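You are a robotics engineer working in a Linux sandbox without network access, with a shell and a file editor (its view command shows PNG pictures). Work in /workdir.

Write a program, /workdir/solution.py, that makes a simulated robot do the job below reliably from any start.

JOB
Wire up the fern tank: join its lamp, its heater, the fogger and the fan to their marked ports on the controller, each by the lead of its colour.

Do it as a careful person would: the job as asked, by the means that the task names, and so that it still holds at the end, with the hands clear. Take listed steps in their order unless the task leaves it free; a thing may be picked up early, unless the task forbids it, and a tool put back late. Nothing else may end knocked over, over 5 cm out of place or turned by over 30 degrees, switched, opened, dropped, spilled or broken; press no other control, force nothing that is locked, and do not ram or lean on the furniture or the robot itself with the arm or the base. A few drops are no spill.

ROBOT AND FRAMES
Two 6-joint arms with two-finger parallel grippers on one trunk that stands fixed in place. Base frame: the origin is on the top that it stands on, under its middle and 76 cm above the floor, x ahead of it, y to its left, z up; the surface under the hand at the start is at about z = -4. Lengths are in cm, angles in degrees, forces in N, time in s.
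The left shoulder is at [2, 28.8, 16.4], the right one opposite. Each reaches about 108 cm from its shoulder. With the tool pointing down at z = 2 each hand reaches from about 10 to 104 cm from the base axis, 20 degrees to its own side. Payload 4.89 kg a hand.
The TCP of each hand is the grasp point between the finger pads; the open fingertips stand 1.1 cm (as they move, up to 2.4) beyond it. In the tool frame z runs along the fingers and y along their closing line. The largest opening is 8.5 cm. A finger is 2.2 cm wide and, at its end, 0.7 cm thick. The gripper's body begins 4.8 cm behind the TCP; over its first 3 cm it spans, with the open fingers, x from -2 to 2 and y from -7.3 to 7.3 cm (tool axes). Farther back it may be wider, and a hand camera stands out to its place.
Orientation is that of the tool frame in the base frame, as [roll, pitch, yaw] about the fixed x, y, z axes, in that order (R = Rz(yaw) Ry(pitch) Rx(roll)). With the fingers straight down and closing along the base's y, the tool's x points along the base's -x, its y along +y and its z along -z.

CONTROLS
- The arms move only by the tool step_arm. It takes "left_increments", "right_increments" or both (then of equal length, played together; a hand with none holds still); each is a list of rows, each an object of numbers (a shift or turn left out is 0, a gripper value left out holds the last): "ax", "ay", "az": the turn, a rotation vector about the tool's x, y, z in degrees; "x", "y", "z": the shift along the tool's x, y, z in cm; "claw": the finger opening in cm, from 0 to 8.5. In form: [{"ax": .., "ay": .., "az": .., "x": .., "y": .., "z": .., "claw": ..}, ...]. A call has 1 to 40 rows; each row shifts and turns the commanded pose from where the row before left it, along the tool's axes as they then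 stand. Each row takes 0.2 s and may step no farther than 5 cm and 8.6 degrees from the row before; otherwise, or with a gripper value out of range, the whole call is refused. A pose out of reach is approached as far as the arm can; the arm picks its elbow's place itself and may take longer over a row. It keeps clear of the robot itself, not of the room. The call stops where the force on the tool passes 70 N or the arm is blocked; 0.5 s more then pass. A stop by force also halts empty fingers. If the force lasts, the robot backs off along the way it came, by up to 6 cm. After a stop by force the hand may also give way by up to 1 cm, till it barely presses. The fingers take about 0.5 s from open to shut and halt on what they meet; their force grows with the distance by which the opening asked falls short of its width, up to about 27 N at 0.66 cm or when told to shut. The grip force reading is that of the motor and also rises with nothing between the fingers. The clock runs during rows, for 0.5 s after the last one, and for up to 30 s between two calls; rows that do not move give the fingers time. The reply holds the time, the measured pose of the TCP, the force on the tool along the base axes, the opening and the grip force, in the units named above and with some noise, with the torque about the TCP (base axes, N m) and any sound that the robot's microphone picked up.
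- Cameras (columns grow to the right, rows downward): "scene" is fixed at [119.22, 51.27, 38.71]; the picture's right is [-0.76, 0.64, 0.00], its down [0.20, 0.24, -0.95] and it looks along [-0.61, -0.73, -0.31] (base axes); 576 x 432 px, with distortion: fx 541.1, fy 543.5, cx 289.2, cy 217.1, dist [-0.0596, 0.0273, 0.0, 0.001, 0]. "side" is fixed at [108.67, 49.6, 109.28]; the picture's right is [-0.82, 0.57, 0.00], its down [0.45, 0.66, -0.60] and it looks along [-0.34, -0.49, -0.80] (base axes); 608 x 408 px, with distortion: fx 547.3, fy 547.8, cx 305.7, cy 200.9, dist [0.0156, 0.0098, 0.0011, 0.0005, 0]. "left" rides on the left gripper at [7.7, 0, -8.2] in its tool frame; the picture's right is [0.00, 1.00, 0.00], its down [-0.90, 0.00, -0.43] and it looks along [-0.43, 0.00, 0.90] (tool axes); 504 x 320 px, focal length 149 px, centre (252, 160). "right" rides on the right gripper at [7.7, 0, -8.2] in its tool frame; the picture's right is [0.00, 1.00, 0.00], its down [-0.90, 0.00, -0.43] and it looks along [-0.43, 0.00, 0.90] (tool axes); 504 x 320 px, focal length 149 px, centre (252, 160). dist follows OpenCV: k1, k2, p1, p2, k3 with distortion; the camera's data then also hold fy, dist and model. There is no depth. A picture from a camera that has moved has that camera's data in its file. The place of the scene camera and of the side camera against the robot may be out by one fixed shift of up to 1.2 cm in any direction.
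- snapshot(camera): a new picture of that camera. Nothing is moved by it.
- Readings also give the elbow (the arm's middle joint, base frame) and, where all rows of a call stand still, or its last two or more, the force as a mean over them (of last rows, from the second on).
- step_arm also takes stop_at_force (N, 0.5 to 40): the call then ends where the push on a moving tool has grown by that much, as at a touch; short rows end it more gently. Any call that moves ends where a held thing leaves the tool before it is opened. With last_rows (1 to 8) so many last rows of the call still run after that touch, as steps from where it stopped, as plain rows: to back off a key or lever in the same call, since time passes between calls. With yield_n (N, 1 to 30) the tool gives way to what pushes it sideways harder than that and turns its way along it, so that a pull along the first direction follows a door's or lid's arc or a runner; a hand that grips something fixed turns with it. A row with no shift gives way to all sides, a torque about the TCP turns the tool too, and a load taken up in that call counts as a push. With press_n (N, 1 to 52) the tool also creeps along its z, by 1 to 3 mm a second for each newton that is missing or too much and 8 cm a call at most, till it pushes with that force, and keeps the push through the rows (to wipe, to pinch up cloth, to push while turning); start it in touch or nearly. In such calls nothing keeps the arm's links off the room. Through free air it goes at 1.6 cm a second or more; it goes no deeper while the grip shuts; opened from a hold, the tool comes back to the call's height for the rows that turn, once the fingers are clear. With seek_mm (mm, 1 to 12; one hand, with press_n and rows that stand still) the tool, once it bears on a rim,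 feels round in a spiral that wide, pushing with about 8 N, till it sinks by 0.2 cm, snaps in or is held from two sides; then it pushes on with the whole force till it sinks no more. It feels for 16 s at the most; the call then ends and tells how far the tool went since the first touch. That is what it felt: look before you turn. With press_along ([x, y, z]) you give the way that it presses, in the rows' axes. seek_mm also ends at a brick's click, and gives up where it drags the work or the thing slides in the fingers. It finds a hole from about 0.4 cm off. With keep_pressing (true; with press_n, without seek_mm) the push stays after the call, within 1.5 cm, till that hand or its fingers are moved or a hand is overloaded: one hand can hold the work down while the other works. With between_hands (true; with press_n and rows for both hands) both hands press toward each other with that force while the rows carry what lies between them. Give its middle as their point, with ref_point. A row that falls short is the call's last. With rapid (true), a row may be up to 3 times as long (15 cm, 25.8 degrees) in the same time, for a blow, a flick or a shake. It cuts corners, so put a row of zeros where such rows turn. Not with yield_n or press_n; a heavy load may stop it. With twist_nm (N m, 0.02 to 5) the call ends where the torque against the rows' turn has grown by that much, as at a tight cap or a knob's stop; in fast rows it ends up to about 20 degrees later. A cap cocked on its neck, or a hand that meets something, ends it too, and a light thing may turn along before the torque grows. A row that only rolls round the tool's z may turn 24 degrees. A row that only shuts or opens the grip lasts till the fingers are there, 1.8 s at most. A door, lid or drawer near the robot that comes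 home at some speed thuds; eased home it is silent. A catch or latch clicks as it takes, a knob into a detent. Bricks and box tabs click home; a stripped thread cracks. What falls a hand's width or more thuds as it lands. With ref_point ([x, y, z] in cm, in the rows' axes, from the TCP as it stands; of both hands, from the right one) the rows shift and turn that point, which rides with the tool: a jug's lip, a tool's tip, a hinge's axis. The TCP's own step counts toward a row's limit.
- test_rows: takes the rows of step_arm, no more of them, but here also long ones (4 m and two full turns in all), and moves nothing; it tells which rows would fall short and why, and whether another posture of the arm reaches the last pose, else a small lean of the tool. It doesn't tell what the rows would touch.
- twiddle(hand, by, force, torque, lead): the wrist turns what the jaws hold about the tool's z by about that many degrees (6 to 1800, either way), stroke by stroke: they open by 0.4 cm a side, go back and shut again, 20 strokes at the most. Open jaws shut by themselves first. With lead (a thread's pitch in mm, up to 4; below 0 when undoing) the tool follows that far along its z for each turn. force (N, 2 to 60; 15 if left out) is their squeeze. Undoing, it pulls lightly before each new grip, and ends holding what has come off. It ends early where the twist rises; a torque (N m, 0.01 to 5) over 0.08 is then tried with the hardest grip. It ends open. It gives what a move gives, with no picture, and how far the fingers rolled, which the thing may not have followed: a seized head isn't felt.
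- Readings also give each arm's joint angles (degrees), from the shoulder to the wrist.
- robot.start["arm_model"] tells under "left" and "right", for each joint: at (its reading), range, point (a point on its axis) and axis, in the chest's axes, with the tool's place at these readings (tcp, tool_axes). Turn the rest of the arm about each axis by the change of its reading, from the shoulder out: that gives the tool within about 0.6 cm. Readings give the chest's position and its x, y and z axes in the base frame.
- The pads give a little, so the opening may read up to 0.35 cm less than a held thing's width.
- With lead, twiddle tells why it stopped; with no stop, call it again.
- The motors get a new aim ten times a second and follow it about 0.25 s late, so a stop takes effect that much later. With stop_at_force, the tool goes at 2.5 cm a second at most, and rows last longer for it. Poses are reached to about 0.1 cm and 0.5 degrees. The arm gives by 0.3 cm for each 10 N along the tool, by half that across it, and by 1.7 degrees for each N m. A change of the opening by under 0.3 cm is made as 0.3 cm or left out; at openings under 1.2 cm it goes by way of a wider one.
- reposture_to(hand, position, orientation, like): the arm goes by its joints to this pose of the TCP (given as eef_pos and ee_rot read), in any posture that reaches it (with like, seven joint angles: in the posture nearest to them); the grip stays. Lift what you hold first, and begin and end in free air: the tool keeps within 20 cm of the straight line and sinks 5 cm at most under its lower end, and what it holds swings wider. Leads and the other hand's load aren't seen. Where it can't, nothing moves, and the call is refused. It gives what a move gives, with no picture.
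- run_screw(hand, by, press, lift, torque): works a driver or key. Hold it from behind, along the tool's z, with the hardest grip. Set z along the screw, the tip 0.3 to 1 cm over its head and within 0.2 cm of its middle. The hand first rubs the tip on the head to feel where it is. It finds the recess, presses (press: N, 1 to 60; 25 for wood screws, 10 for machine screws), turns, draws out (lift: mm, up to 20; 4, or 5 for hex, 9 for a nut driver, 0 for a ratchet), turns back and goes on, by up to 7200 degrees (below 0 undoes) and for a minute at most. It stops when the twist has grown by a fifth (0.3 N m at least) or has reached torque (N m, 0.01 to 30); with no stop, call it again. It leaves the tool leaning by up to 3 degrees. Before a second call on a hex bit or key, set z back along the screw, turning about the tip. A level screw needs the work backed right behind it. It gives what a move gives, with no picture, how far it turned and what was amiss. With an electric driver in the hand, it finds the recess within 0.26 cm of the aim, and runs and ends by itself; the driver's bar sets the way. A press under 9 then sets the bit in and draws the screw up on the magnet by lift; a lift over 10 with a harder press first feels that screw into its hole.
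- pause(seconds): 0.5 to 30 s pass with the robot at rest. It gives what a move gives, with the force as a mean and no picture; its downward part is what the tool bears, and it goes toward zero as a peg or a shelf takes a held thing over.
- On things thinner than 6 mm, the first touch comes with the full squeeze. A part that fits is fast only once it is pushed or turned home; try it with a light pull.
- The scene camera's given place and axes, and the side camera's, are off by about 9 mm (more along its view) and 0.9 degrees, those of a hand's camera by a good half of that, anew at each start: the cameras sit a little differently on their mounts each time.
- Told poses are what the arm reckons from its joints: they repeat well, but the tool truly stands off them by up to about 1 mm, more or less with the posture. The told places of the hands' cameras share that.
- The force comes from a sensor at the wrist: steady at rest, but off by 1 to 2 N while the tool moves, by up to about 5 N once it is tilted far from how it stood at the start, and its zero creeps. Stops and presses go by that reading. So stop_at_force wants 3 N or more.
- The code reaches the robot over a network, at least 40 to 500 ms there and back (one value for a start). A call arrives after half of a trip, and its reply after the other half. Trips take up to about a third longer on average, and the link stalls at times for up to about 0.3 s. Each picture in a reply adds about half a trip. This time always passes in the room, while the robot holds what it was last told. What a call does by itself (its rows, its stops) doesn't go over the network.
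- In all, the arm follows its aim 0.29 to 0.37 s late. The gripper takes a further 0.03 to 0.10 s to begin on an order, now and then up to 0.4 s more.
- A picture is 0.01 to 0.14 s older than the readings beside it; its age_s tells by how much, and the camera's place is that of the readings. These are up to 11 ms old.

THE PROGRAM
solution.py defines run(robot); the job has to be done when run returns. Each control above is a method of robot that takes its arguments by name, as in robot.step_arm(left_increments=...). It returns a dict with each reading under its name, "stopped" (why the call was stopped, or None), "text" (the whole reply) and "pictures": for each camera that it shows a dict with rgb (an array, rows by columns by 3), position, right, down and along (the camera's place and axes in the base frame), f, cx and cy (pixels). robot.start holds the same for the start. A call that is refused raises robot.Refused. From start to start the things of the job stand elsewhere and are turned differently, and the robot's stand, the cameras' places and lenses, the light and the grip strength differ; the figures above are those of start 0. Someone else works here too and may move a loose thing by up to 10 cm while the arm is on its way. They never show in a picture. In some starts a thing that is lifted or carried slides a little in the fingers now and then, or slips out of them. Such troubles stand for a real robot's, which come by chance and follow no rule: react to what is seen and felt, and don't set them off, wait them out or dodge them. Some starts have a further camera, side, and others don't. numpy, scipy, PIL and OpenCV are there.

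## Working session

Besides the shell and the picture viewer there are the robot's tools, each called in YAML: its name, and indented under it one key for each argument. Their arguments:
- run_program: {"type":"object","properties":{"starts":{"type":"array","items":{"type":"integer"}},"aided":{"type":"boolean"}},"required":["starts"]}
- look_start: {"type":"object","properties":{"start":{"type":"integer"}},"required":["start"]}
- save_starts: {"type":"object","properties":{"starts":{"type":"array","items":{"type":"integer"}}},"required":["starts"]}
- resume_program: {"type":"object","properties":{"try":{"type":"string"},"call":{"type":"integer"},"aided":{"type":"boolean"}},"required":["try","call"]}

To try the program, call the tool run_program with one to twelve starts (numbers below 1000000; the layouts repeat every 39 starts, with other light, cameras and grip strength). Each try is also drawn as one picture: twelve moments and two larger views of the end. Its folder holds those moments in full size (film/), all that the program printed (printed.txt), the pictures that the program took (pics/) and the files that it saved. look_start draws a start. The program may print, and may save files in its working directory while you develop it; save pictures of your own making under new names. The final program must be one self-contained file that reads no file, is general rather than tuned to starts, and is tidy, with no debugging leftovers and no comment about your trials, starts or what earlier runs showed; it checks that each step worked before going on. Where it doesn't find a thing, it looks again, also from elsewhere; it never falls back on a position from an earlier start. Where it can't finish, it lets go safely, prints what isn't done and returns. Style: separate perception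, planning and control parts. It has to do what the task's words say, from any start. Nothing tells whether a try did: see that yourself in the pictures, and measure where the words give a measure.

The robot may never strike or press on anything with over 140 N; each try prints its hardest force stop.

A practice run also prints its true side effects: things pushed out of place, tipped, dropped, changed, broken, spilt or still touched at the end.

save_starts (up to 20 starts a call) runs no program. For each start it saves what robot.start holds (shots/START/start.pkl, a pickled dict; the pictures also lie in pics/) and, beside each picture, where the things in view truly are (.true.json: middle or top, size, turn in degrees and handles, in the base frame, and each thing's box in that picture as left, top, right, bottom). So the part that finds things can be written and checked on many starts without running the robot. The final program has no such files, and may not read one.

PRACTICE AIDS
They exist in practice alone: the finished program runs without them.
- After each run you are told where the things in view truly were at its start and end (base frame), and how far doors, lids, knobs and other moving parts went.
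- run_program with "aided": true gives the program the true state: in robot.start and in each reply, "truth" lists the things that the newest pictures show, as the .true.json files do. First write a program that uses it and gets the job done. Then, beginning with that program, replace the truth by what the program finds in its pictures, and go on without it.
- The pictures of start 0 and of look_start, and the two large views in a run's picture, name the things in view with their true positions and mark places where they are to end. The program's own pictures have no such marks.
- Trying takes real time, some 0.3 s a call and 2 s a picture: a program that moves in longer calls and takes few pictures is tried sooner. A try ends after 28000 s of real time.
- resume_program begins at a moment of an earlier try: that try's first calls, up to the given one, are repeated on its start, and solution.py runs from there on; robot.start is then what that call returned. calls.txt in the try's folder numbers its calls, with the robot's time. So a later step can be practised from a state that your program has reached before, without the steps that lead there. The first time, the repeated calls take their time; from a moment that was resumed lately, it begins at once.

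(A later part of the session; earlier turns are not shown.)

run_program:
  starts: [640,641,642,643,644,645,646,647,648,649,650,651]
  aided: true

```text
start 640: the program ran to its end; ended at 463 s after 257 calls; force stops 0; side effects: none; picture: runs/055_start640/film.png
truly, at the start (base frame, cm): blue lead middle [67.1, -18.2, -2.7]; blue barrel plug middle [93.2, -18.4, -2.3], turned 63.0 degrees; blue barrel plug middle [41.0, -17.9, -2.3], turned -70.0 degrees; yellow lead middle [71.2, -14.7, -2.7]; yellow barrel plug middle [97.2, -15.0, -2.3], turned 75.0 degrees; yellow barrel plug middle [45.1, -14.5, -2.3], turned -67.0 degrees; green lead middle [67.2, -11.3, -2.7]; green barrel plug middle [93.3, -11.6, -2.3], turned 84.0 degrees; green barrel plug middle [41.1, -11.1, -2.3], turned -62.0 degrees; red lead middle [71.2, -8.0, -2.7]; red barrel plug middle [97.3, -8.2, -2.3], turned 83.0 degrees; red barrel plug middle [45.1, -7.7, -2.3], turned -45.0 degrees; fogger middle [49.3, -26.8, 6.0], turned 177.0 degrees; airing fan middle [36.5, -27.1, 3.9], turned 179.0 degrees; climate set board middle [69.1, -19.4, -1.2], turned 179.0 degrees; controller middle [77.0, -27.4, 0.5], turned 179.0 degrees
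truly, at the end (base frame, cm): blue lead middle [64.4, -9.1, -1.6]; blue barrel plug middle [79.4, -21.1, 0.4], turned 180.0 degrees; blue barrel plug middle [49.5, -20.6, 0.0], turned 178.0 degrees; yellow lead middle [90.4, -8.9, 3.0]; yellow barrel plug middle [94.1, -21.2, 13.4], turned -3.0 degrees; yellow barrel plug middle [83.9, -21.1, 0.4], turned 179.0 degrees; green lead middle [53.6, -10.1, -1.8]; green barrel plug middle [70.4, -21.0, 0.4], turned -103.0 degrees; green barrel plug middle [36.6, -20.7, 0.0], turned -30.0 degrees; red lead middle [83.0, -8.2, -1.8]; red barrel plug middle [94.1, -21.1, -0.4], turned -1.0 degrees; red barrel plug middle [74.9, -21.1, 0.4], turned 12.0 degrees; fern tank middle [99.5, -27.7, 6.5], turned 179.0 degrees; dial middle [125.0, -41.0, 16.8], turned to 0.0 degrees (shut 0.0, open 355.0); kitchen timer middle [125.0, -41.0, 13.7], turned -180.0 degrees; yellow t-shirt middle [92.9, -46.0, -0.8], its own corners (two of the hem, then the upper outer ends) [[92.5, -38.1, -3.9], [93.3, -45.3, -3.9], [83.1, -50.9, -3.9], [100.6, -40.5, -3.9]], the middle of its top edge [90.7, -54.4, -3.5], 20% lying open
truly, parts that move: dial turns from 0 (shut) to 355 (open) degrees: 0 at the start, 0 to 0 on the way, 0 at the end
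Taking the yellow lead again: the plug needs a better grasp.
All four leads are plugged in at both ends.
end 463.3 s 257 calls; filled 8

start 641: the program ran to its end; ended at 431 s after 236 calls; force stops 0; side effects: none; picture: runs/055_start641/film.png
truly, at the start (base frame, cm): blue lead middle [66.9, -17.7, -2.7]; blue barrel plug middle [93.0, -18.7, -2.3], turned 16.0 degrees; blue barrel plug middle [40.9, -16.7, -2.3], turned -61.0 degrees; yellow lead middle [71.1, -14.4, -2.7]; yellow barrel plug middle [97.1, -15.4, -2.3], turned 61.0 degrees; yellow barrel plug middle [45.0, -13.4, -2.3], turned -51.0 degrees; green lead middle [67.2, -10.8, -2.7]; green barrel plug middle [93.2, -11.9, -2.3], turned 79.0 degrees; green barrel plug middle [41.1, -9.9, -2.3], turned -11.0 degrees; red lead middle [71.3, -7.6, -2.7]; red barrel plug middle [97.4, -8.6, -2.3], turned 81.0 degrees; red barrel plug middle [45.3, -6.6, -2.3], turned 7.0 degrees; fogger middle [49.0, -25.4, 6.0], turned 173.0 degrees; airing fan middle [36.1, -25.7, 3.9], turned 178.0 degrees; climate set board middle [68.9, -18.9, -1.2], turned 178.0 degrees; controller middle [76.6, -27.2, 0.5], turned 178.0 degrees
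truly, at the end (base frame, cm): blue lead middle [64.6, -8.4, -1.6]; blue barrel plug middle [79.0, -21.0, 0.4], turned 178.0 degrees; blue barrel plug middle [49.4, -19.6, 0.0], turned 176.0 degrees; yellow lead middle [90.6, -9.1, 3.0]; yellow barrel plug middle [93.8, -21.5, 13.4], turned -4.0 degrees; yellow barrel plug middle [83.5, -21.1, 0.4], turned 176.0 degrees; green lead middle [53.7, -9.2, -1.7]; green barrel plug middle [70.0, -20.6, 0.4], turned -155.0 degrees; green barrel plug middle [36.3, -19.3, 0.0], turned -15.0 degrees; red lead middle [83.1, -8.2, -1.8]; red barrel plug middle [93.8, -21.5, -0.4], turned -3.0 degrees; red barrel plug middle [74.5, -20.8, 0.4], turned 19.0 degrees; fern tank middle [99.0, -28.1, 6.5], turned 178.0 degrees; dial middle [125.0, -41.0, 16.8], turned to 0.0 degrees (shut 0.0, open 355.0); kitchen timer middle [125.0, -41.0, 13.7], turned -180.0 degrees; yellow t-shirt middle [92.9, -46.0, -0.8], its own corners (two of the hem, then the upper outer ends) [[92.5, -38.1, -3.9], [93.3, -45.3, -3.9], [83.1, -50.9, -3.9], [100.6, -40.5, -3.9]], the middle of its top edge [90.7, -54.4, -3.5], 20% lying open
truly, parts that move: dial turns from 0 (shut) to 355 (open) degrees: 0 at the start, 0 to 0 on the way, 0 at the end
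 ! #135 lay_down  row 7 ( 
All four leads are plugged in at both ends.
end 431.1 s 236 calls; filled 8

start 642: the program ran to its end; ended at 510 s after 240 calls; force stops 0; side effects: none; picture: runs/055_start642/film.png
truly, at the start (base frame, cm): blue lead middle [66.9, -18.4, -2.7]; blue barrel plug middle [92.9, -17.9, -2.3], turned 79.0 degrees; blue barrel plug middle [40.8, -18.9, -2.3], turned -77.0 degrees; yellow lead middle [70.8, -14.9, -2.7]; yellow barrel plug middle [96.9, -14.5, -2.3], turned 84.0 degrees; yellow barrel plug middle [44.7, -15.4, -2.3], turned -76.0 degrees; green lead middle [66.7, -11.6, -2.7]; green barrel plug middle [92.8, -11.1, -2.3], turned 88.0 degrees; green barrel plug middle [40.7, -12.1, -2.3], turned -79.0 degrees; red lead middle [70.7, -8.1, -2.7]; red barrel plug middle [96.8, -7.7, -2.3], turned 87.0 degrees; red barrel plug middle [44.6, -8.6, -2.3], turned -72.0 degrees; fogger middle [49.1, -27.9, 6.0], turned -180.0 degrees; airing fan middle [36.5, -28.2, 3.9], turned -179.0 degrees; climate set board middle [68.9, -19.6, -1.2], turned -179.0 degrees; controller middle [77.0, -27.4, 0.5], turned -179.0 degrees
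truly, at the end (base frame, cm): blue lead middle [63.8, -9.6, -1.5]; blue barrel plug middle [79.2, -21.0, 0.4], turned -179.0 degrees; blue barrel plug middle [49.0, -21.6, 0.0], turned -179.0 degrees; yellow lead middle [90.1, -8.6, 3.0]; yellow barrel plug middle [94.0, -20.7, 13.4], turned -2.0 degrees; yellow barrel plug middle [83.7, -20.9, 0.4], turned 180.0 degrees; green lead middle [53.4, -10.7, -1.7]; green barrel plug middle [70.2, -21.2, 0.4], turned -29.0 degrees; green barrel plug middle [36.4, -21.8, 0.0], turned -141.0 degrees; red lead middle [82.5, -8.0, -1.8]; red barrel plug middle [93.9, -20.7, -0.4], turned 0.0 degrees; red barrel plug middle [74.7, -21.1, 0.4], turned 124.0 degrees; fern tank middle [99.5, -27.0, 6.5], turned -179.0 degrees; dial middle [125.0, -41.0, 16.8], turned to 0.0 degrees (shut 0.0, open 355.0); kitchen timer middle [125.0, -41.0, 13.7], turned -180.0 degrees; yellow t-shirt middle [92.9, -46.0, -0.8], its own corners (two of the hem, then the upper outer ends) [[92.5, -38.1, -3.9], [93.3, -45.3, -3.9], [83.1, -50.9, -3.9], [100.6, -40.5, -3.9]], the middle of its top edge [90.7, -54.4, -3.5], 20% lying open
truly, parts that move: dial turns from 0 (shut) to 355 (open) degrees: 0 at the start, 0 to 0 on the way, 0 at the end
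 ! #139 lay_down  row 7 ( 
All four leads are plugged in at both ends.
end 509.9 s 240 calls; filled 8

start 643: the program ran to its end; ended at 502 s after 263 calls; force stops 0; side effects: none; picture: runs/055_start643/film.png
truly, at the start (base frame, cm): blue lead middle [63.4, -16.8, -2.7]; blue barrel plug middle [89.5, -17.5, -2.3], turned 79.0 degrees; blue barrel plug middle [37.3, -16.1, -2.3], turned -80.0 degrees; yellow lead middle [67.5, -13.5, -2.7]; yellow barrel plug middle [93.6, -14.2, -2.3], turned 82.0 degrees; yellow barrel plug middle [41.4, -12.8, -2.3], turned -80.0 degrees; green lead middle [63.6, -10.0, -2.7]; green barrel plug middle [89.7, -10.7, -2.3], turned 86.0 degrees; green barrel plug middle [37.5, -9.3, -2.3], turned -83.0 degrees; red lead middle [67.7, -6.7, -2.7]; red barrel plug middle [93.7, -7.4, -2.3], turned 85.0 degrees; red barrel plug middle [41.6, -6.0, -2.3], turned -77.0 degrees; airing fan middle [32.7, -25.2, 3.9], turned 178.0 degrees; fogger middle [45.1, -25.5, 6.0], turned 178.0 degrees; climate set board middle [65.4, -18.1, -1.2], turned 178.0 degrees; controller middle [73.1, -26.3, 0.5], turned 178.0 degrees
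truly, at the end (base frame, cm): blue lead middle [60.6, -7.8, -1.5]; blue barrel plug middle [75.6, -20.0, 0.4], turned 178.0 degrees; blue barrel plug middle [45.3, -19.1, 0.0], turned 178.0 degrees; yellow lead middle [86.9, -8.1, 2.8]; yellow barrel plug middle [90.3, -20.3, 13.4], turned -4.0 degrees; yellow barrel plug middle [80.1, -20.1, 0.4], turned 48.0 degrees; green lead middle [50.2, -8.5, -1.7]; green barrel plug middle [66.6, -19.7, 0.4], turned -127.0 degrees; green barrel plug middle [32.8, -18.8, 0.0], turned -24.0 degrees; red lead middle [79.5, -7.2, -1.8]; red barrel plug middle [90.3, -20.3, -0.4], turned -4.0 degrees; red barrel plug middle [71.1, -19.9, 0.4], turned 9.0 degrees; fern tank middle [95.6, -26.9, 6.5], turned 178.0 degrees; dial middle [120.0, -41.0, 16.8], turned to 0.0 degrees (shut 0.0, open 355.0); kitchen timer middle [120.0, -41.0, 13.7], turned -180.0 degrees; yellow t-shirt middle [87.9, -46.0, -0.8], its own corners (two of the hem, then the upper outer ends) [[87.5, -38.1, -3.9], [88.3, -45.3, -3.9], [78.1, -50.9, -3.9], [95.6, -40.5, -3.9]], the middle of its top edge [85.7, -54.4, -3.5], 20% lying open
truly, parts that move: dial turns from 0 (shut) to 355 (open) degrees: 0 at the start, 0 to 0 on the way, 0 at the end
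Taking the yellow lead again: the plug needs a better grasp.
All four leads are plugged in at both ends.
end 501.5 s 263 calls; filled 8

start 644: the program ran to its end; ended at 457 s after 253 calls; force stops 0; side effects: none; picture: runs/055_start644/film.png
truly, at the start (base frame, cm): blue lead middle [66.0, -16.8, -2.7]; blue barrel plug middle [92.1, -17.5, -2.3], turned 63.0 degrees; blue barrel plug middle [40.0, -16.1, -2.3], turned -73.0 degrees; yellow lead middle [70.2, -13.5, -2.7]; yellow barrel plug middle [96.2, -14.2, -2.3], turned 74.0 degrees; yellow barrel plug middle [44.1, -12.8, -2.3], turned -70.0 degrees; green lead middle [66.2, -10.0, -2.7]; green barrel plug middle [92.3, -10.7, -2.3], turned 82.0 degrees; green barrel plug middle [40.1, -9.3, -2.3], turned -68.0 degrees; red lead middle [70.3, -6.7, -2.7]; red barrel plug middle [96.4, -7.4, -2.3], turned 82.0 degrees; red barrel plug middle [44.2, -6.0, -2.3], turned -53.0 degrees; fogger middle [48.1, -25.3, 6.0], turned 176.0 degrees; airing fan middle [35.3, -25.2, 3.9], turned 178.0 degrees; climate set board middle [68.0, -18.1, -1.2], turned 178.0 degrees; controller middle [75.8, -26.3, 0.5], turned 178.0 degrees
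truly, at the end (base frame, cm): blue lead middle [63.4, -7.8, -1.5]; blue barrel plug middle [78.2, -20.0, 0.4], turned 179.0 degrees; blue barrel plug middle [48.2, -19.1, 0.0], turned 178.0 degrees; yellow lead middle [89.8, -8.0, 3.0]; yellow barrel plug middle [93.0, -20.3, 13.4], turned -3.0 degrees; yellow barrel plug middle [82.7, -20.1, 0.4], turned 176.0 degrees; green lead middle [52.9, -8.5, -1.7]; green barrel plug middle [69.2, -19.7, 0.4], turned -16.0 degrees; green barrel plug middle [35.4, -18.8, 0.0], turned 49.0 degrees; red lead middle [82.2, -7.1, -1.8]; red barrel plug middle [93.0, -20.3, -0.4], turned -3.0 degrees; red barrel plug middle [73.7, -19.8, 0.4], turned 19.0 degrees; fern tank middle [98.3, -26.9, 6.5], turned 178.0 degrees; dial middle [125.0, -41.0, 16.8], turned to 0.0 degrees (shut 0.0, open 355.0); kitchen timer middle [125.0, -41.0, 13.7], turned -180.0 degrees; yellow t-shirt middle [92.9, -46.0, -0.8], its own corners (two of the hem, then the upper outer ends) [[92.5, -38.1, -3.9], [93.3, -45.3, -3.9], [83.1, -50.9, -3.9], [100.6, -40.5, -3.9]], the middle of its top edge [90.7, -54.4, -3.5], 20% lying open
truly, parts that move: kitchen scale tare button slides from 0 (shut) to 2 (open) mm: -0 at the start, -0 to -0 on the way, -0 at the end; dial turns from 0 (shut) to 355 (open) degrees: 0 at the start, 0 to 0 on the way, 0 at the end
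Taking the yellow lead again: the plug needs a better grasp.
All four leads are plugged in at both ends.
end 457.4 s 253 calls; filled 8

start 645: the program ran to its end; ended at 539 s after 247 calls; force stops 0; side effects: none; picture: runs/055_start645/film.png
truly, at the start (base frame, cm): blue lead middle [66.6, -17.3, -2.7]; blue barrel plug middle [92.7, -17.7, -2.3], turned 13.0 degrees; blue barrel plug middle [40.5, -16.9, -2.3], turned -60.0 degrees; yellow lead middle [70.7, -13.9, -2.7]; yellow barrel plug middle [96.7, -14.4, -2.3], turned 60.0 degrees; yellow barrel plug middle [44.6, -13.6, -2.3], turned -49.0 degrees; green lead middle [66.7, -10.5, -2.7]; green barrel plug middle [92.8, -10.9, -2.3], turned 79.0 degrees; green barrel plug middle [40.6, -10.1, -2.3], turned -6.0 degrees; red lead middle [70.8, -7.2, -2.7]; red barrel plug middle [96.8, -7.6, -2.3], turned 82.0 degrees; red barrel plug middle [44.7, -6.8, -2.3], turned 11.0 degrees; fogger middle [48.8, -25.6, 6.0], turned 175.0 degrees; airing fan middle [36.0, -26.1, 3.9], turned 179.0 degrees; climate set board middle [68.6, -18.6, -1.2], turned 179.0 degrees; controller middle [76.5, -26.7, 0.5], turned 179.0 degrees
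truly, at the end (base frame, cm): blue lead middle [64.0, -8.2, -1.5]; blue barrel plug middle [78.9, -20.4, 0.4], turned 180.0 degrees; blue barrel plug middle [49.4, -19.7, 0.0], turned 175.0 degrees; yellow lead middle [89.9, -8.4, 2.8]; yellow barrel plug middle [93.6, -20.6, 13.4], turned -3.0 degrees; yellow barrel plug middle [83.4, -20.4, 0.4], turned -180.0 degrees; green lead middle [53.2, -9.3, -1.8]; green barrel plug middle [69.9, -20.3, 0.4], turned -72.0 degrees; green barrel plug middle [36.1, -19.8, 0.0], turned -83.0 degrees; red lead middle [82.7, -7.5, -1.9]; red barrel plug middle [93.6, -20.6, -0.4], turned -3.0 degrees; red barrel plug middle [74.4, -20.3, 0.4], turned 51.0 degrees; fern tank middle [99.0, -27.1, 6.5], turned 179.0 degrees; dial middle [125.0, -41.0, 16.8], turned to 0.0 degrees (shut 0.0, open 355.0); kitchen timer middle [125.0, -41.0, 13.7], turned -180.0 degrees; yellow t-shirt middle [92.9, -46.0, -0.8], its own corners (two of the hem, then the upper outer ends) [[92.5, -38.1, -3.9], [93.3, -45.3, -3.9], [83.1, -50.9, -3.9], [100.6, -40.5, -3.9]], the middle of its top edge [90.7, -54.4, -3.5], 20% lying open
truly, parts that move: dial turns from 0 (shut) to 355 (open) degrees: 0 at the start, 0 to 0 on the way, 0 at the end
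 ! #97 insert  row 11  
 ! #98 insert snap  
 ! #193 insert  row 11  
 ! #194 insert snap  
 ! #213 insert  row 13  
 ! #217 insert snap  
All four leads are plugged in at both ends.
end 538.8 s 247 calls; filled 8

start 646: the program ran to its end; ended at 457 s after 257 calls; force stops 0; side effects: none; picture: runs/055_start646/film.png
truly, at the start (base frame, cm): blue lead middle [66.7, -17.3, -2.7]; blue barrel plug middle [92.8, -18.7, -2.3], turned 77.0 degrees; blue barrel plug middle [40.7, -15.9, -2.3], turned -82.0 degrees; yellow lead middle [71.0, -14.1, -2.7]; yellow barrel plug middle [97.0, -15.5, -2.3], turned 81.0 degrees; yellow barrel plug middle [44.9, -12.8, -2.3], turned -82.0 degrees; green lead middle [67.1, -10.5, -2.7]; green barrel plug middle [93.1, -11.9, -2.3], turned 85.0 degrees; green barrel plug middle [41.1, -9.2, -2.3], turned -84.0 degrees; red lead middle [71.3, -7.4, -2.7]; red barrel plug middle [97.3, -8.8, -2.3], turned 83.0 degrees; red barrel plug middle [45.2, -6.0, -2.3], turned -78.0 degrees; airing fan middle [35.8, -24.9, 3.9], turned 177.0 degrees; fogger middle [48.3, -25.6, 6.0], turned 177.0 degrees; climate set board middle [68.7, -18.6, -1.2], turned 177.0 degrees
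truly, at the end (base frame, cm): blue lead middle [64.2, -8.3, -1.5]; blue barrel plug middle [78.9, -20.8, 0.4], turned 177.0 degrees; blue barrel plug middle [48.7, -19.2, 0.0], turned 177.0 degrees; yellow lead middle [90.3, -9.1, 3.0]; yellow barrel plug middle [93.6, -21.5, 13.4], turned -5.0 degrees; yellow barrel plug middle [83.3, -21.1, 0.4], turned 176.0 degrees; green lead middle [53.8, -8.7, -1.7]; green barrel plug middle [69.9, -20.3, 0.4], turned -165.0 degrees; green barrel plug middle [36.1, -18.5, 0.0], turned -38.0 degrees; red lead middle [83.1, -8.1, -1.8]; red barrel plug middle [93.6, -21.5, -0.4], turned -4.0 degrees; red barrel plug middle [74.4, -20.6, 0.4], turned 48.0 degrees; fern tank middle [98.7, -28.3, 6.5], turned 177.0 degrees; dial middle [125.0, -41.0, 16.8], turned to 0.0 degrees (shut 0.0, open 355.0); kitchen timer middle [125.0, -41.0, 13.7], turned -180.0 degrees; yellow t-shirt middle [93.0, -46.0, -0.8], its own corners (two of the hem, then the upper outer ends) [[92.5, -38.1, -3.9], [93.3, -45.3, -3.9], [83.1, -50.9, -3.9], [100.6, -40.5, -3.9]], the middle of its top edge [90.7, -54.3, -3.5], 20% lying open
truly, parts that move: kitchen scale tare button slides from 0 (shut) to 2 (open) mm: -0 at the start, -0 to -0 on the way, -0 at the end; dial turns from 0 (shut) to 355 (open) degrees: 0 at the start, 0 to 0 on the way, 0 at the end
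Taking the yellow lead again: the plug needs a better grasp.
All four leads are plugged in at both ends.
end 456.8 s 257 calls; filled 8

start 647: the program ran to its end; ended at 487 s after 236 calls; force stops 0; side effects: none; picture: runs/055_start647/film.png
truly, at the start (base frame, cm): blue lead middle [67.6, -16.6, -2.7]; blue barrel plug middle [93.7, -17.8, -2.3], turned 75.0 degrees; blue barrel plug middle [41.6, -15.4, -2.3], turned -80.0 degrees; yellow lead middle [71.8, -13.3, -2.7]; yellow barrel plug middle [97.8, -14.6, -2.3], turned 79.0 degrees; yellow barrel plug middle [45.7, -12.2, -2.3], turned -80.0 degrees; green lead middle [67.9, -9.8, -2.7]; green barrel plug middle [94.0, -11.0, -2.3], turned 84.0 degrees; green barrel plug middle [41.9, -8.6, -2.3], turned -82.0 degrees; red lead middle [72.1, -6.6, -2.7]; red barrel plug middle [98.1, -7.8, -2.3], turned 83.0 degrees; red barrel plug middle [46.0, -5.4, -2.3], turned -76.0 degrees; fogger middle [49.4, -24.9, 6.0], turned 176.0 degrees; airing fan middle [36.7, -24.4, 3.9], turned 177.0 degrees; climate set board middle [69.6, -17.9, -1.2], turned 177.0 degrees; controller middle [77.2, -26.3, 0.5], turned 177.0 degrees
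truly, at the end (base frame, cm): blue lead middle [65.2, -7.4, -1.6]; blue barrel plug middle [79.7, -19.9, 0.3], turned 178.0 degrees; blue barrel plug middle [49.9, -18.5, 0.0], turned 176.0 degrees; yellow lead middle [91.1, -8.2, 3.0]; yellow barrel plug middle [94.5, -20.6, 13.4], turned -4.0 degrees; yellow barrel plug middle [84.3, -20.2, 0.4], turned 176.0 degrees; green lead middle [54.6, -8.1, -1.7]; green barrel plug middle [70.8, -19.6, 0.4], turned -17.0 degrees; green barrel plug middle [37.0, -18.0, 0.0], turned -11.0 degrees; red lead middle [83.8, -7.3, -1.8]; red barrel plug middle [94.4, -20.6, -0.4], turned -4.0 degrees; red barrel plug middle [75.3, -19.8, 0.4], turned 27.0 degrees; fern tank middle [99.7, -27.3, 6.5], turned 177.0 degrees; dial middle [125.0, -41.0, 16.8], turned to 0.0 degrees (shut 0.0, open 355.0); kitchen timer middle [125.0, -41.0, 13.7], turned -180.0 degrees; yellow t-shirt middle [92.9, -46.0, -0.8], its own corners (two of the hem, then the upper outer ends) [[92.5, -38.1, -3.9], [93.3, -45.3, -3.9], [83.1, -50.9, -3.9], [100.6, -40.5, -3.9]], the middle of its top edge [90.7, -54.4, -3.5], 20% lying open
truly, parts that move: dial turns from 0 (shut) to 355 (open) degrees: 0 at the start, 0 to 0 on the way, 0 at the end
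All four leads are plugged in at both ends.
end 486.9 s 236 calls; filled 8

start 648: the program ran to its end; ended at 478 s after 236 calls; force stops 0; side effects: none; picture: runs/055_start648/film.png
truly, at the start (base frame, cm): blue lead middle [66.0, -16.8, -2.7]; blue barrel plug middle [92.1, -17.1, -2.3], turned -80.0 degrees; blue barrel plug middle [39.9, -16.4, -2.3], turned 66.0 degrees; yellow lead middle [70.1, -13.4, -2.7]; yellow barrel plug middle [96.1, -13.8, -2.3], turned -79.0 degrees; yellow barrel plug middle [44.0, -13.1, -2.3], turned 72.0 degrees; green lead middle [66.1, -9.9, -2.7]; green barrel plug middle [92.1, -10.3, -2.3], turned -84.0 degrees; green barrel plug middle [40.0, -9.6, -2.3], turned 80.0 degrees; red lead middle [70.1, -6.6, -2.7]; red barrel plug middle [96.2, -7.0, -2.3], turned -11.0 degrees; red barrel plug middle [44.0, -6.3, -2.3], turned 76.0 degrees; fogger middle [47.9, -24.8, 6.0], turned 178.0 degrees; airing fan middle [35.4, -25.6, 3.9], turned 179.0 degrees; climate set board middle [68.0, -18.0, -1.2], turned 179.0 degrees; controller middle [75.9, -26.1, 0.5], turned 179.0 degrees
truly, at the end (base frame, cm): blue lead middle [63.3, -7.7, -1.6]; blue barrel plug middle [78.2, -19.8, 0.4], turned 179.0 degrees; blue barrel plug middle [48.2, -19.3, 0.0], turned 178.0 degrees; yellow lead middle [89.6, -7.7, 2.9]; yellow barrel plug middle [93.0, -19.9, 13.4], turned -3.0 degrees; yellow barrel plug middle [82.7, -19.8, 0.4], turned 172.0 degrees; green lead middle [53.0, -8.6, -1.7]; green barrel plug middle [69.2, -19.7, 0.4], turned -145.0 degrees; green barrel plug middle [35.5, -19.2, 0.0], turned -108.0 degrees; red lead middle [82.0, -6.9, -1.8]; red barrel plug middle [92.9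, -19.9, -0.4], turned -2.0 degrees; red barrel plug middle [73.7, -19.7, 0.4], turned 148.0 degrees; fern tank middle [98.4, -26.4, 6.5], turned 179.0 degrees; dial middle [125.0, -41.0, 16.8], turned to 0.0 degrees (shut 0.0, open 355.0); kitchen timer middle [125.0, -41.0, 13.7], turned -180.0 degrees; yellow t-shirt middle [92.9, -46.0, -0.8], its own corners (two of the hem, then the upper outer ends) [[92.5, -38.1, -3.9], [93.3, -45.3, -3.9], [83.1, -50.9, -3.9], [100.6, -40.5, -3.9]], the middle of its top edge [90.7, -54.4, -3.5], 20% lying open
truly, parts that move: dial turns from 0 (shut) to 355 (open) degrees: 0 at the start, 0 to 0 on the way, 0 at the end
All four leads are plugged in at both ends.
end 477.6 s 236 calls; filled 8

start 649: the program ran to its end; ended at 451 s after 246 calls; force stops 0; side effects: none; picture: runs/055_start649/film.png
truly, at the start (base frame, cm): blue lead middle [67.9, -16.9, -2.7]; blue barrel plug middle [93.9, -18.5, -2.3], turned 77.0 degrees; blue barrel plug middle [41.9, -15.3, -2.3], turned -82.0 degrees; yellow lead middle [72.1, -13.7, -2.7]; yellow barrel plug middle [98.1, -15.4, -2.3], turned 80.0 degrees; yellow barrel plug middle [46.1, -12.1, -2.3], turned -82.0 degrees; green lead middle [68.3, -10.1, -2.7]; green barrel plug middle [94.3, -11.7, -2.3], turned 84.0 degrees; green barrel plug middle [42.3, -8.5, -2.3], turned -84.0 degrees; red lead middle [72.5, -7.0, -2.7]; red barrel plug middle [98.5, -8.6, -2.3], turned 83.0 degrees; red barrel plug middle [46.5, -5.3, -2.3], turned -79.0 degrees; airing fan middle [36.9, -24.2, 3.9], turned 176.0 degrees; fogger middle [49.3, -25.0, 6.0], turned 176.0 degrees; climate set board middle [69.8, -18.2, -1.2], turned 176.0 degrees
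truly, at the end (base frame, cm): blue lead middle [65.4, -7.8, -1.5]; blue barrel plug middle [80.0, -20.5, 0.4], turned 176.0 degrees; blue barrel plug middle [49.8, -18.6, 0.0], turned 176.0 degrees; yellow lead middle [92.2, -9.0, 3.1]; yellow barrel plug middle [94.7, -21.4, 13.4], turned -4.0 degrees; yellow barrel plug middle [84.4, -20.8, 0.4], turned 174.0 degrees; green lead middle [55.1, -8.2, -1.8]; green barrel plug middle [71.0, -19.9, 0.4], turned -25.0 degrees; green barrel plug middle [37.3, -17.8, 0.0], turned 37.0 degrees; red lead middle [84.3, -7.8, -1.8]; red barrel plug middle [94.7, -21.4, -0.4], turned -5.0 degrees; red barrel plug middle [75.5, -20.2, 0.4], turned 10.0 degrees; fern tank middle [99.8, -28.2, 6.5], turned 176.0 degrees; dial middle [125.0, -41.0, 16.8], turned to 0.0 degrees (shut 0.0, open 355.0); kitchen timer middle [125.0, -41.0, 13.7], turned -180.0 degrees; yellow t-shirt middle [93.0, -46.0, -0.8], its own corners (two of the hem, then the upper outer ends) [[92.5, -38.1, -3.9], [93.3, -45.3, -3.9], [83.1, -50.9, -3.9], [100.6, -40.5, -3.9]], the middle of its top edge [90.7, -54.3, -3.5], 20% lying open
truly, parts that move: kitchen scale tare button slides from 0 (shut) to 2 (open) mm: -0 at the start, -0 to -0 on the way, -0 at the end; dial turns from 0 (shut) to 355 (open) degrees: 0 at the start, 0 to 0 on the way, 0 at the end
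 ! #101 insert  row 12  
 ! #102 insert snap  
All four leads are plugged in at both ends.
end 451.3 s 246 calls; filled 8

start 650: the program ran to its end; ended at 496 s after 265 calls; force stops 0; side effects: none; picture: runs/055_start650/film.png
truly, at the start (base frame, cm): blue lead middle [61.2, -22.5, -2.7]; blue barrel plug middle [87.2, -22.2, -2.3], turned 81.0 degrees; blue barrel plug middle [35.1, -22.7, -2.3], turned -78.0 degrees; yellow lead middle [65.2, -19.0, -2.7]; yellow barrel plug middle [91.2, -18.8, -2.3], turned 84.0 degrees; yellow barrel plug middle [39.1, -19.2, -2.3], turned -78.0 degrees; green lead middle [61.1, -15.6, -2.7]; green barrel plug middle [87.2, -15.4, -2.3], turned 88.0 degrees; green barrel plug middle [35.0, -15.9, -2.3], turned -80.0 degrees; red lead middle [65.1, -12.2, -2.7]; red barrel plug middle [91.1, -12.0, -2.3], turned 87.0 degrees; red barrel plug middle [39.0, -12.4, -2.3], turned -75.0 degrees; fogger middle [43.2, -31.8, 6.0], turned -180.0 degrees; airing fan middle [30.7, -31.9, 3.9], turned -180.0 degrees; climate set board middle [63.2, -23.6, -1.2], turned -180.0 degrees; controller middle [71.2, -31.6, 0.5], turned -180.0 degrees
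truly, at the end (base frame, cm): blue lead middle [58.1, -13.6, -1.5]; blue barrel plug middle [73.5, -25.2, 0.4], turned -179.0 degrees; blue barrel plug middle [43.2, -25.4, 0.0], turned -180.0 degrees; yellow lead middle [84.7, -12.4, 3.6]; yellow barrel plug middle [88.2, -25.0, 13.4], turned -4.0 degrees; yellow barrel plug middle [78.0, -25.2, 0.4], turned -179.0 degrees; green lead middle [47.7, -14.7, -1.7]; green barrel plug middle [64.4, -25.3, 0.4], turned -151.0 degrees; green barrel plug middle [30.7, -25.5, 0.0], turned -140.0 degrees; red lead middle [77.5, -12.1, -1.7]; red barrel plug middle [88.2, -25.0, -0.4], turned -131.0 degrees; red barrel plug middle [68.9, -25.2, 0.4], turned 136.0 degrees; fern tank middle [93.7, -31.4, 6.5], turned -180.0 degrees; dial middle [120.0, -46.0, 16.8], turned to 0.0 degrees (shut 0.0, open 355.0); kitchen timer middle [120.0, -46.0, 13.7], turned -180.0 degrees; yellow t-shirt middle [87.9, -51.0, -0.8], its own corners (two of the hem, then the upper outer ends) [[87.5, -43.1, -3.9], [88.3, -50.3, -3.9], [78.1, -55.9, -3.9], [95.6, -45.5, -3.9]], the middle of its top edge [85.7, -59.4, -3.5], 20% lying open
truly, parts that move: dial turns from 0 (shut) to 355 (open) degrees: 0 at the start, 0 to 0 on the way, 0 at the end
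Taking the yellow lead again: the plug needs a better grasp.
All four leads are plugged in at both ends.
end 496.2 s 265 calls; filled 8

start 651: the program ran to its end; ended at 504 s after 267 calls; force stops 0; side effects: none; picture: runs/055_start651/film.png
truly, at the start (base frame, cm): blue lead middle [61.3, -17.3, -2.7]; blue barrel plug middle [87.3, -18.5, -2.3], turned 78.0 degrees; blue barrel plug middle [35.2, -16.1, -2.3], turned -81.0 degrees; yellow lead middle [65.5, -14.1, -2.7]; yellow barrel plug middle [91.5, -15.3, -2.3], turned 81.0 degrees; yellow barrel plug middle [39.4, -12.9, -2.3], turned -81.0 degrees; green lead middle [61.6, -10.5, -2.7]; green barrel plug middle [87.6, -11.7, -2.3], turned 85.0 degrees; green barrel plug middle [35.5, -9.3, -2.3], turned -84.0 degrees; red lead middle [65.7, -7.3, -2.7]; red barrel plug middle [91.8, -8.5, -2.3], turned 84.0 degrees; red barrel plug middle [39.7, -6.1, -2.3], turned -78.0 degrees; fogger middle [42.9, -25.7, 6.0], turned 177.0 degrees; airing fan middle [30.4, -25.1, 3.9], turned 177.0 degrees; climate set board middle [63.2, -18.6, -1.2], turned 177.0 degrees; controller middle [70.8, -27.0, 0.5], turned 177.0 degrees
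truly, at the end (base frame, cm): blue lead middle [58.6, -8.3, -1.5]; blue barrel plug middle [73.4, -20.7, 0.4], turned 178.0 degrees; blue barrel plug middle [43.1, -19.3, 0.0], turned 178.0 degrees; yellow lead middle [85.1, -9.1, 2.9]; yellow barrel plug middle [88.1, -21.3, 13.4], turned -5.0 degrees; yellow barrel plug middle [77.9, -20.9, 0.4], turned 56.0 degrees; green lead middle [48.3, -8.8, -1.7]; green barrel plug middle [64.4, -20.3, 0.4], turned -11.0 degrees; green barrel plug middle [30.6, -18.8, 0.0], turned -10.0 degrees; red lead middle [77.6, -7.9, -1.9]; red barrel plug middle [88.1, -21.3, -0.4], turned -9.0 degrees; red barrel plug middle [68.9, -20.5, 0.4], turned 44.0 degrees; fern tank middle [93.3, -28.0, 6.5], turned 177.0 degrees; dial middle [120.0, -41.0, 16.8], turned to 0.0 degrees (shut 0.0, open 355.0); kitchen timer middle [120.0, -41.0, 13.7], turned -180.0 degrees; yellow t-shirt middle [88.0, -46.0, -0.8], its own corners (two of the hem, then the upper outer ends) [[87.5, -38.1, -3.9], [88.3, -45.3, -3.9], [78.1, -50.9, -3.9], [95.6, -40.5, -3.9]], the middle of its top edge [85.7, -54.3, -3.5], 20% lying open
truly, parts that move: dial turns from 0 (shut) to 355 (open) degrees: 0 at the start, 0 to 0 on the way, 0 at the end
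Taking the yellow lead again: the plug needs a better grasp.
 ! #218 insert  row 13  
 ! #219 insert snap  
All four leads are plugged in at both ends.
end 503.4 s 267 calls; filled 8
```

```bash
cd /workdir; cat src/[a-e]_*.py > solution.py; cp solution.py old/solution_056.py; python -c "import solution"; awk 'length>120' solution.py; grep -n -i "truth\|pickle\|open(\|debug\|TODO" solution.py; wc -l solution.py
```

```text
1398 solution.py
```

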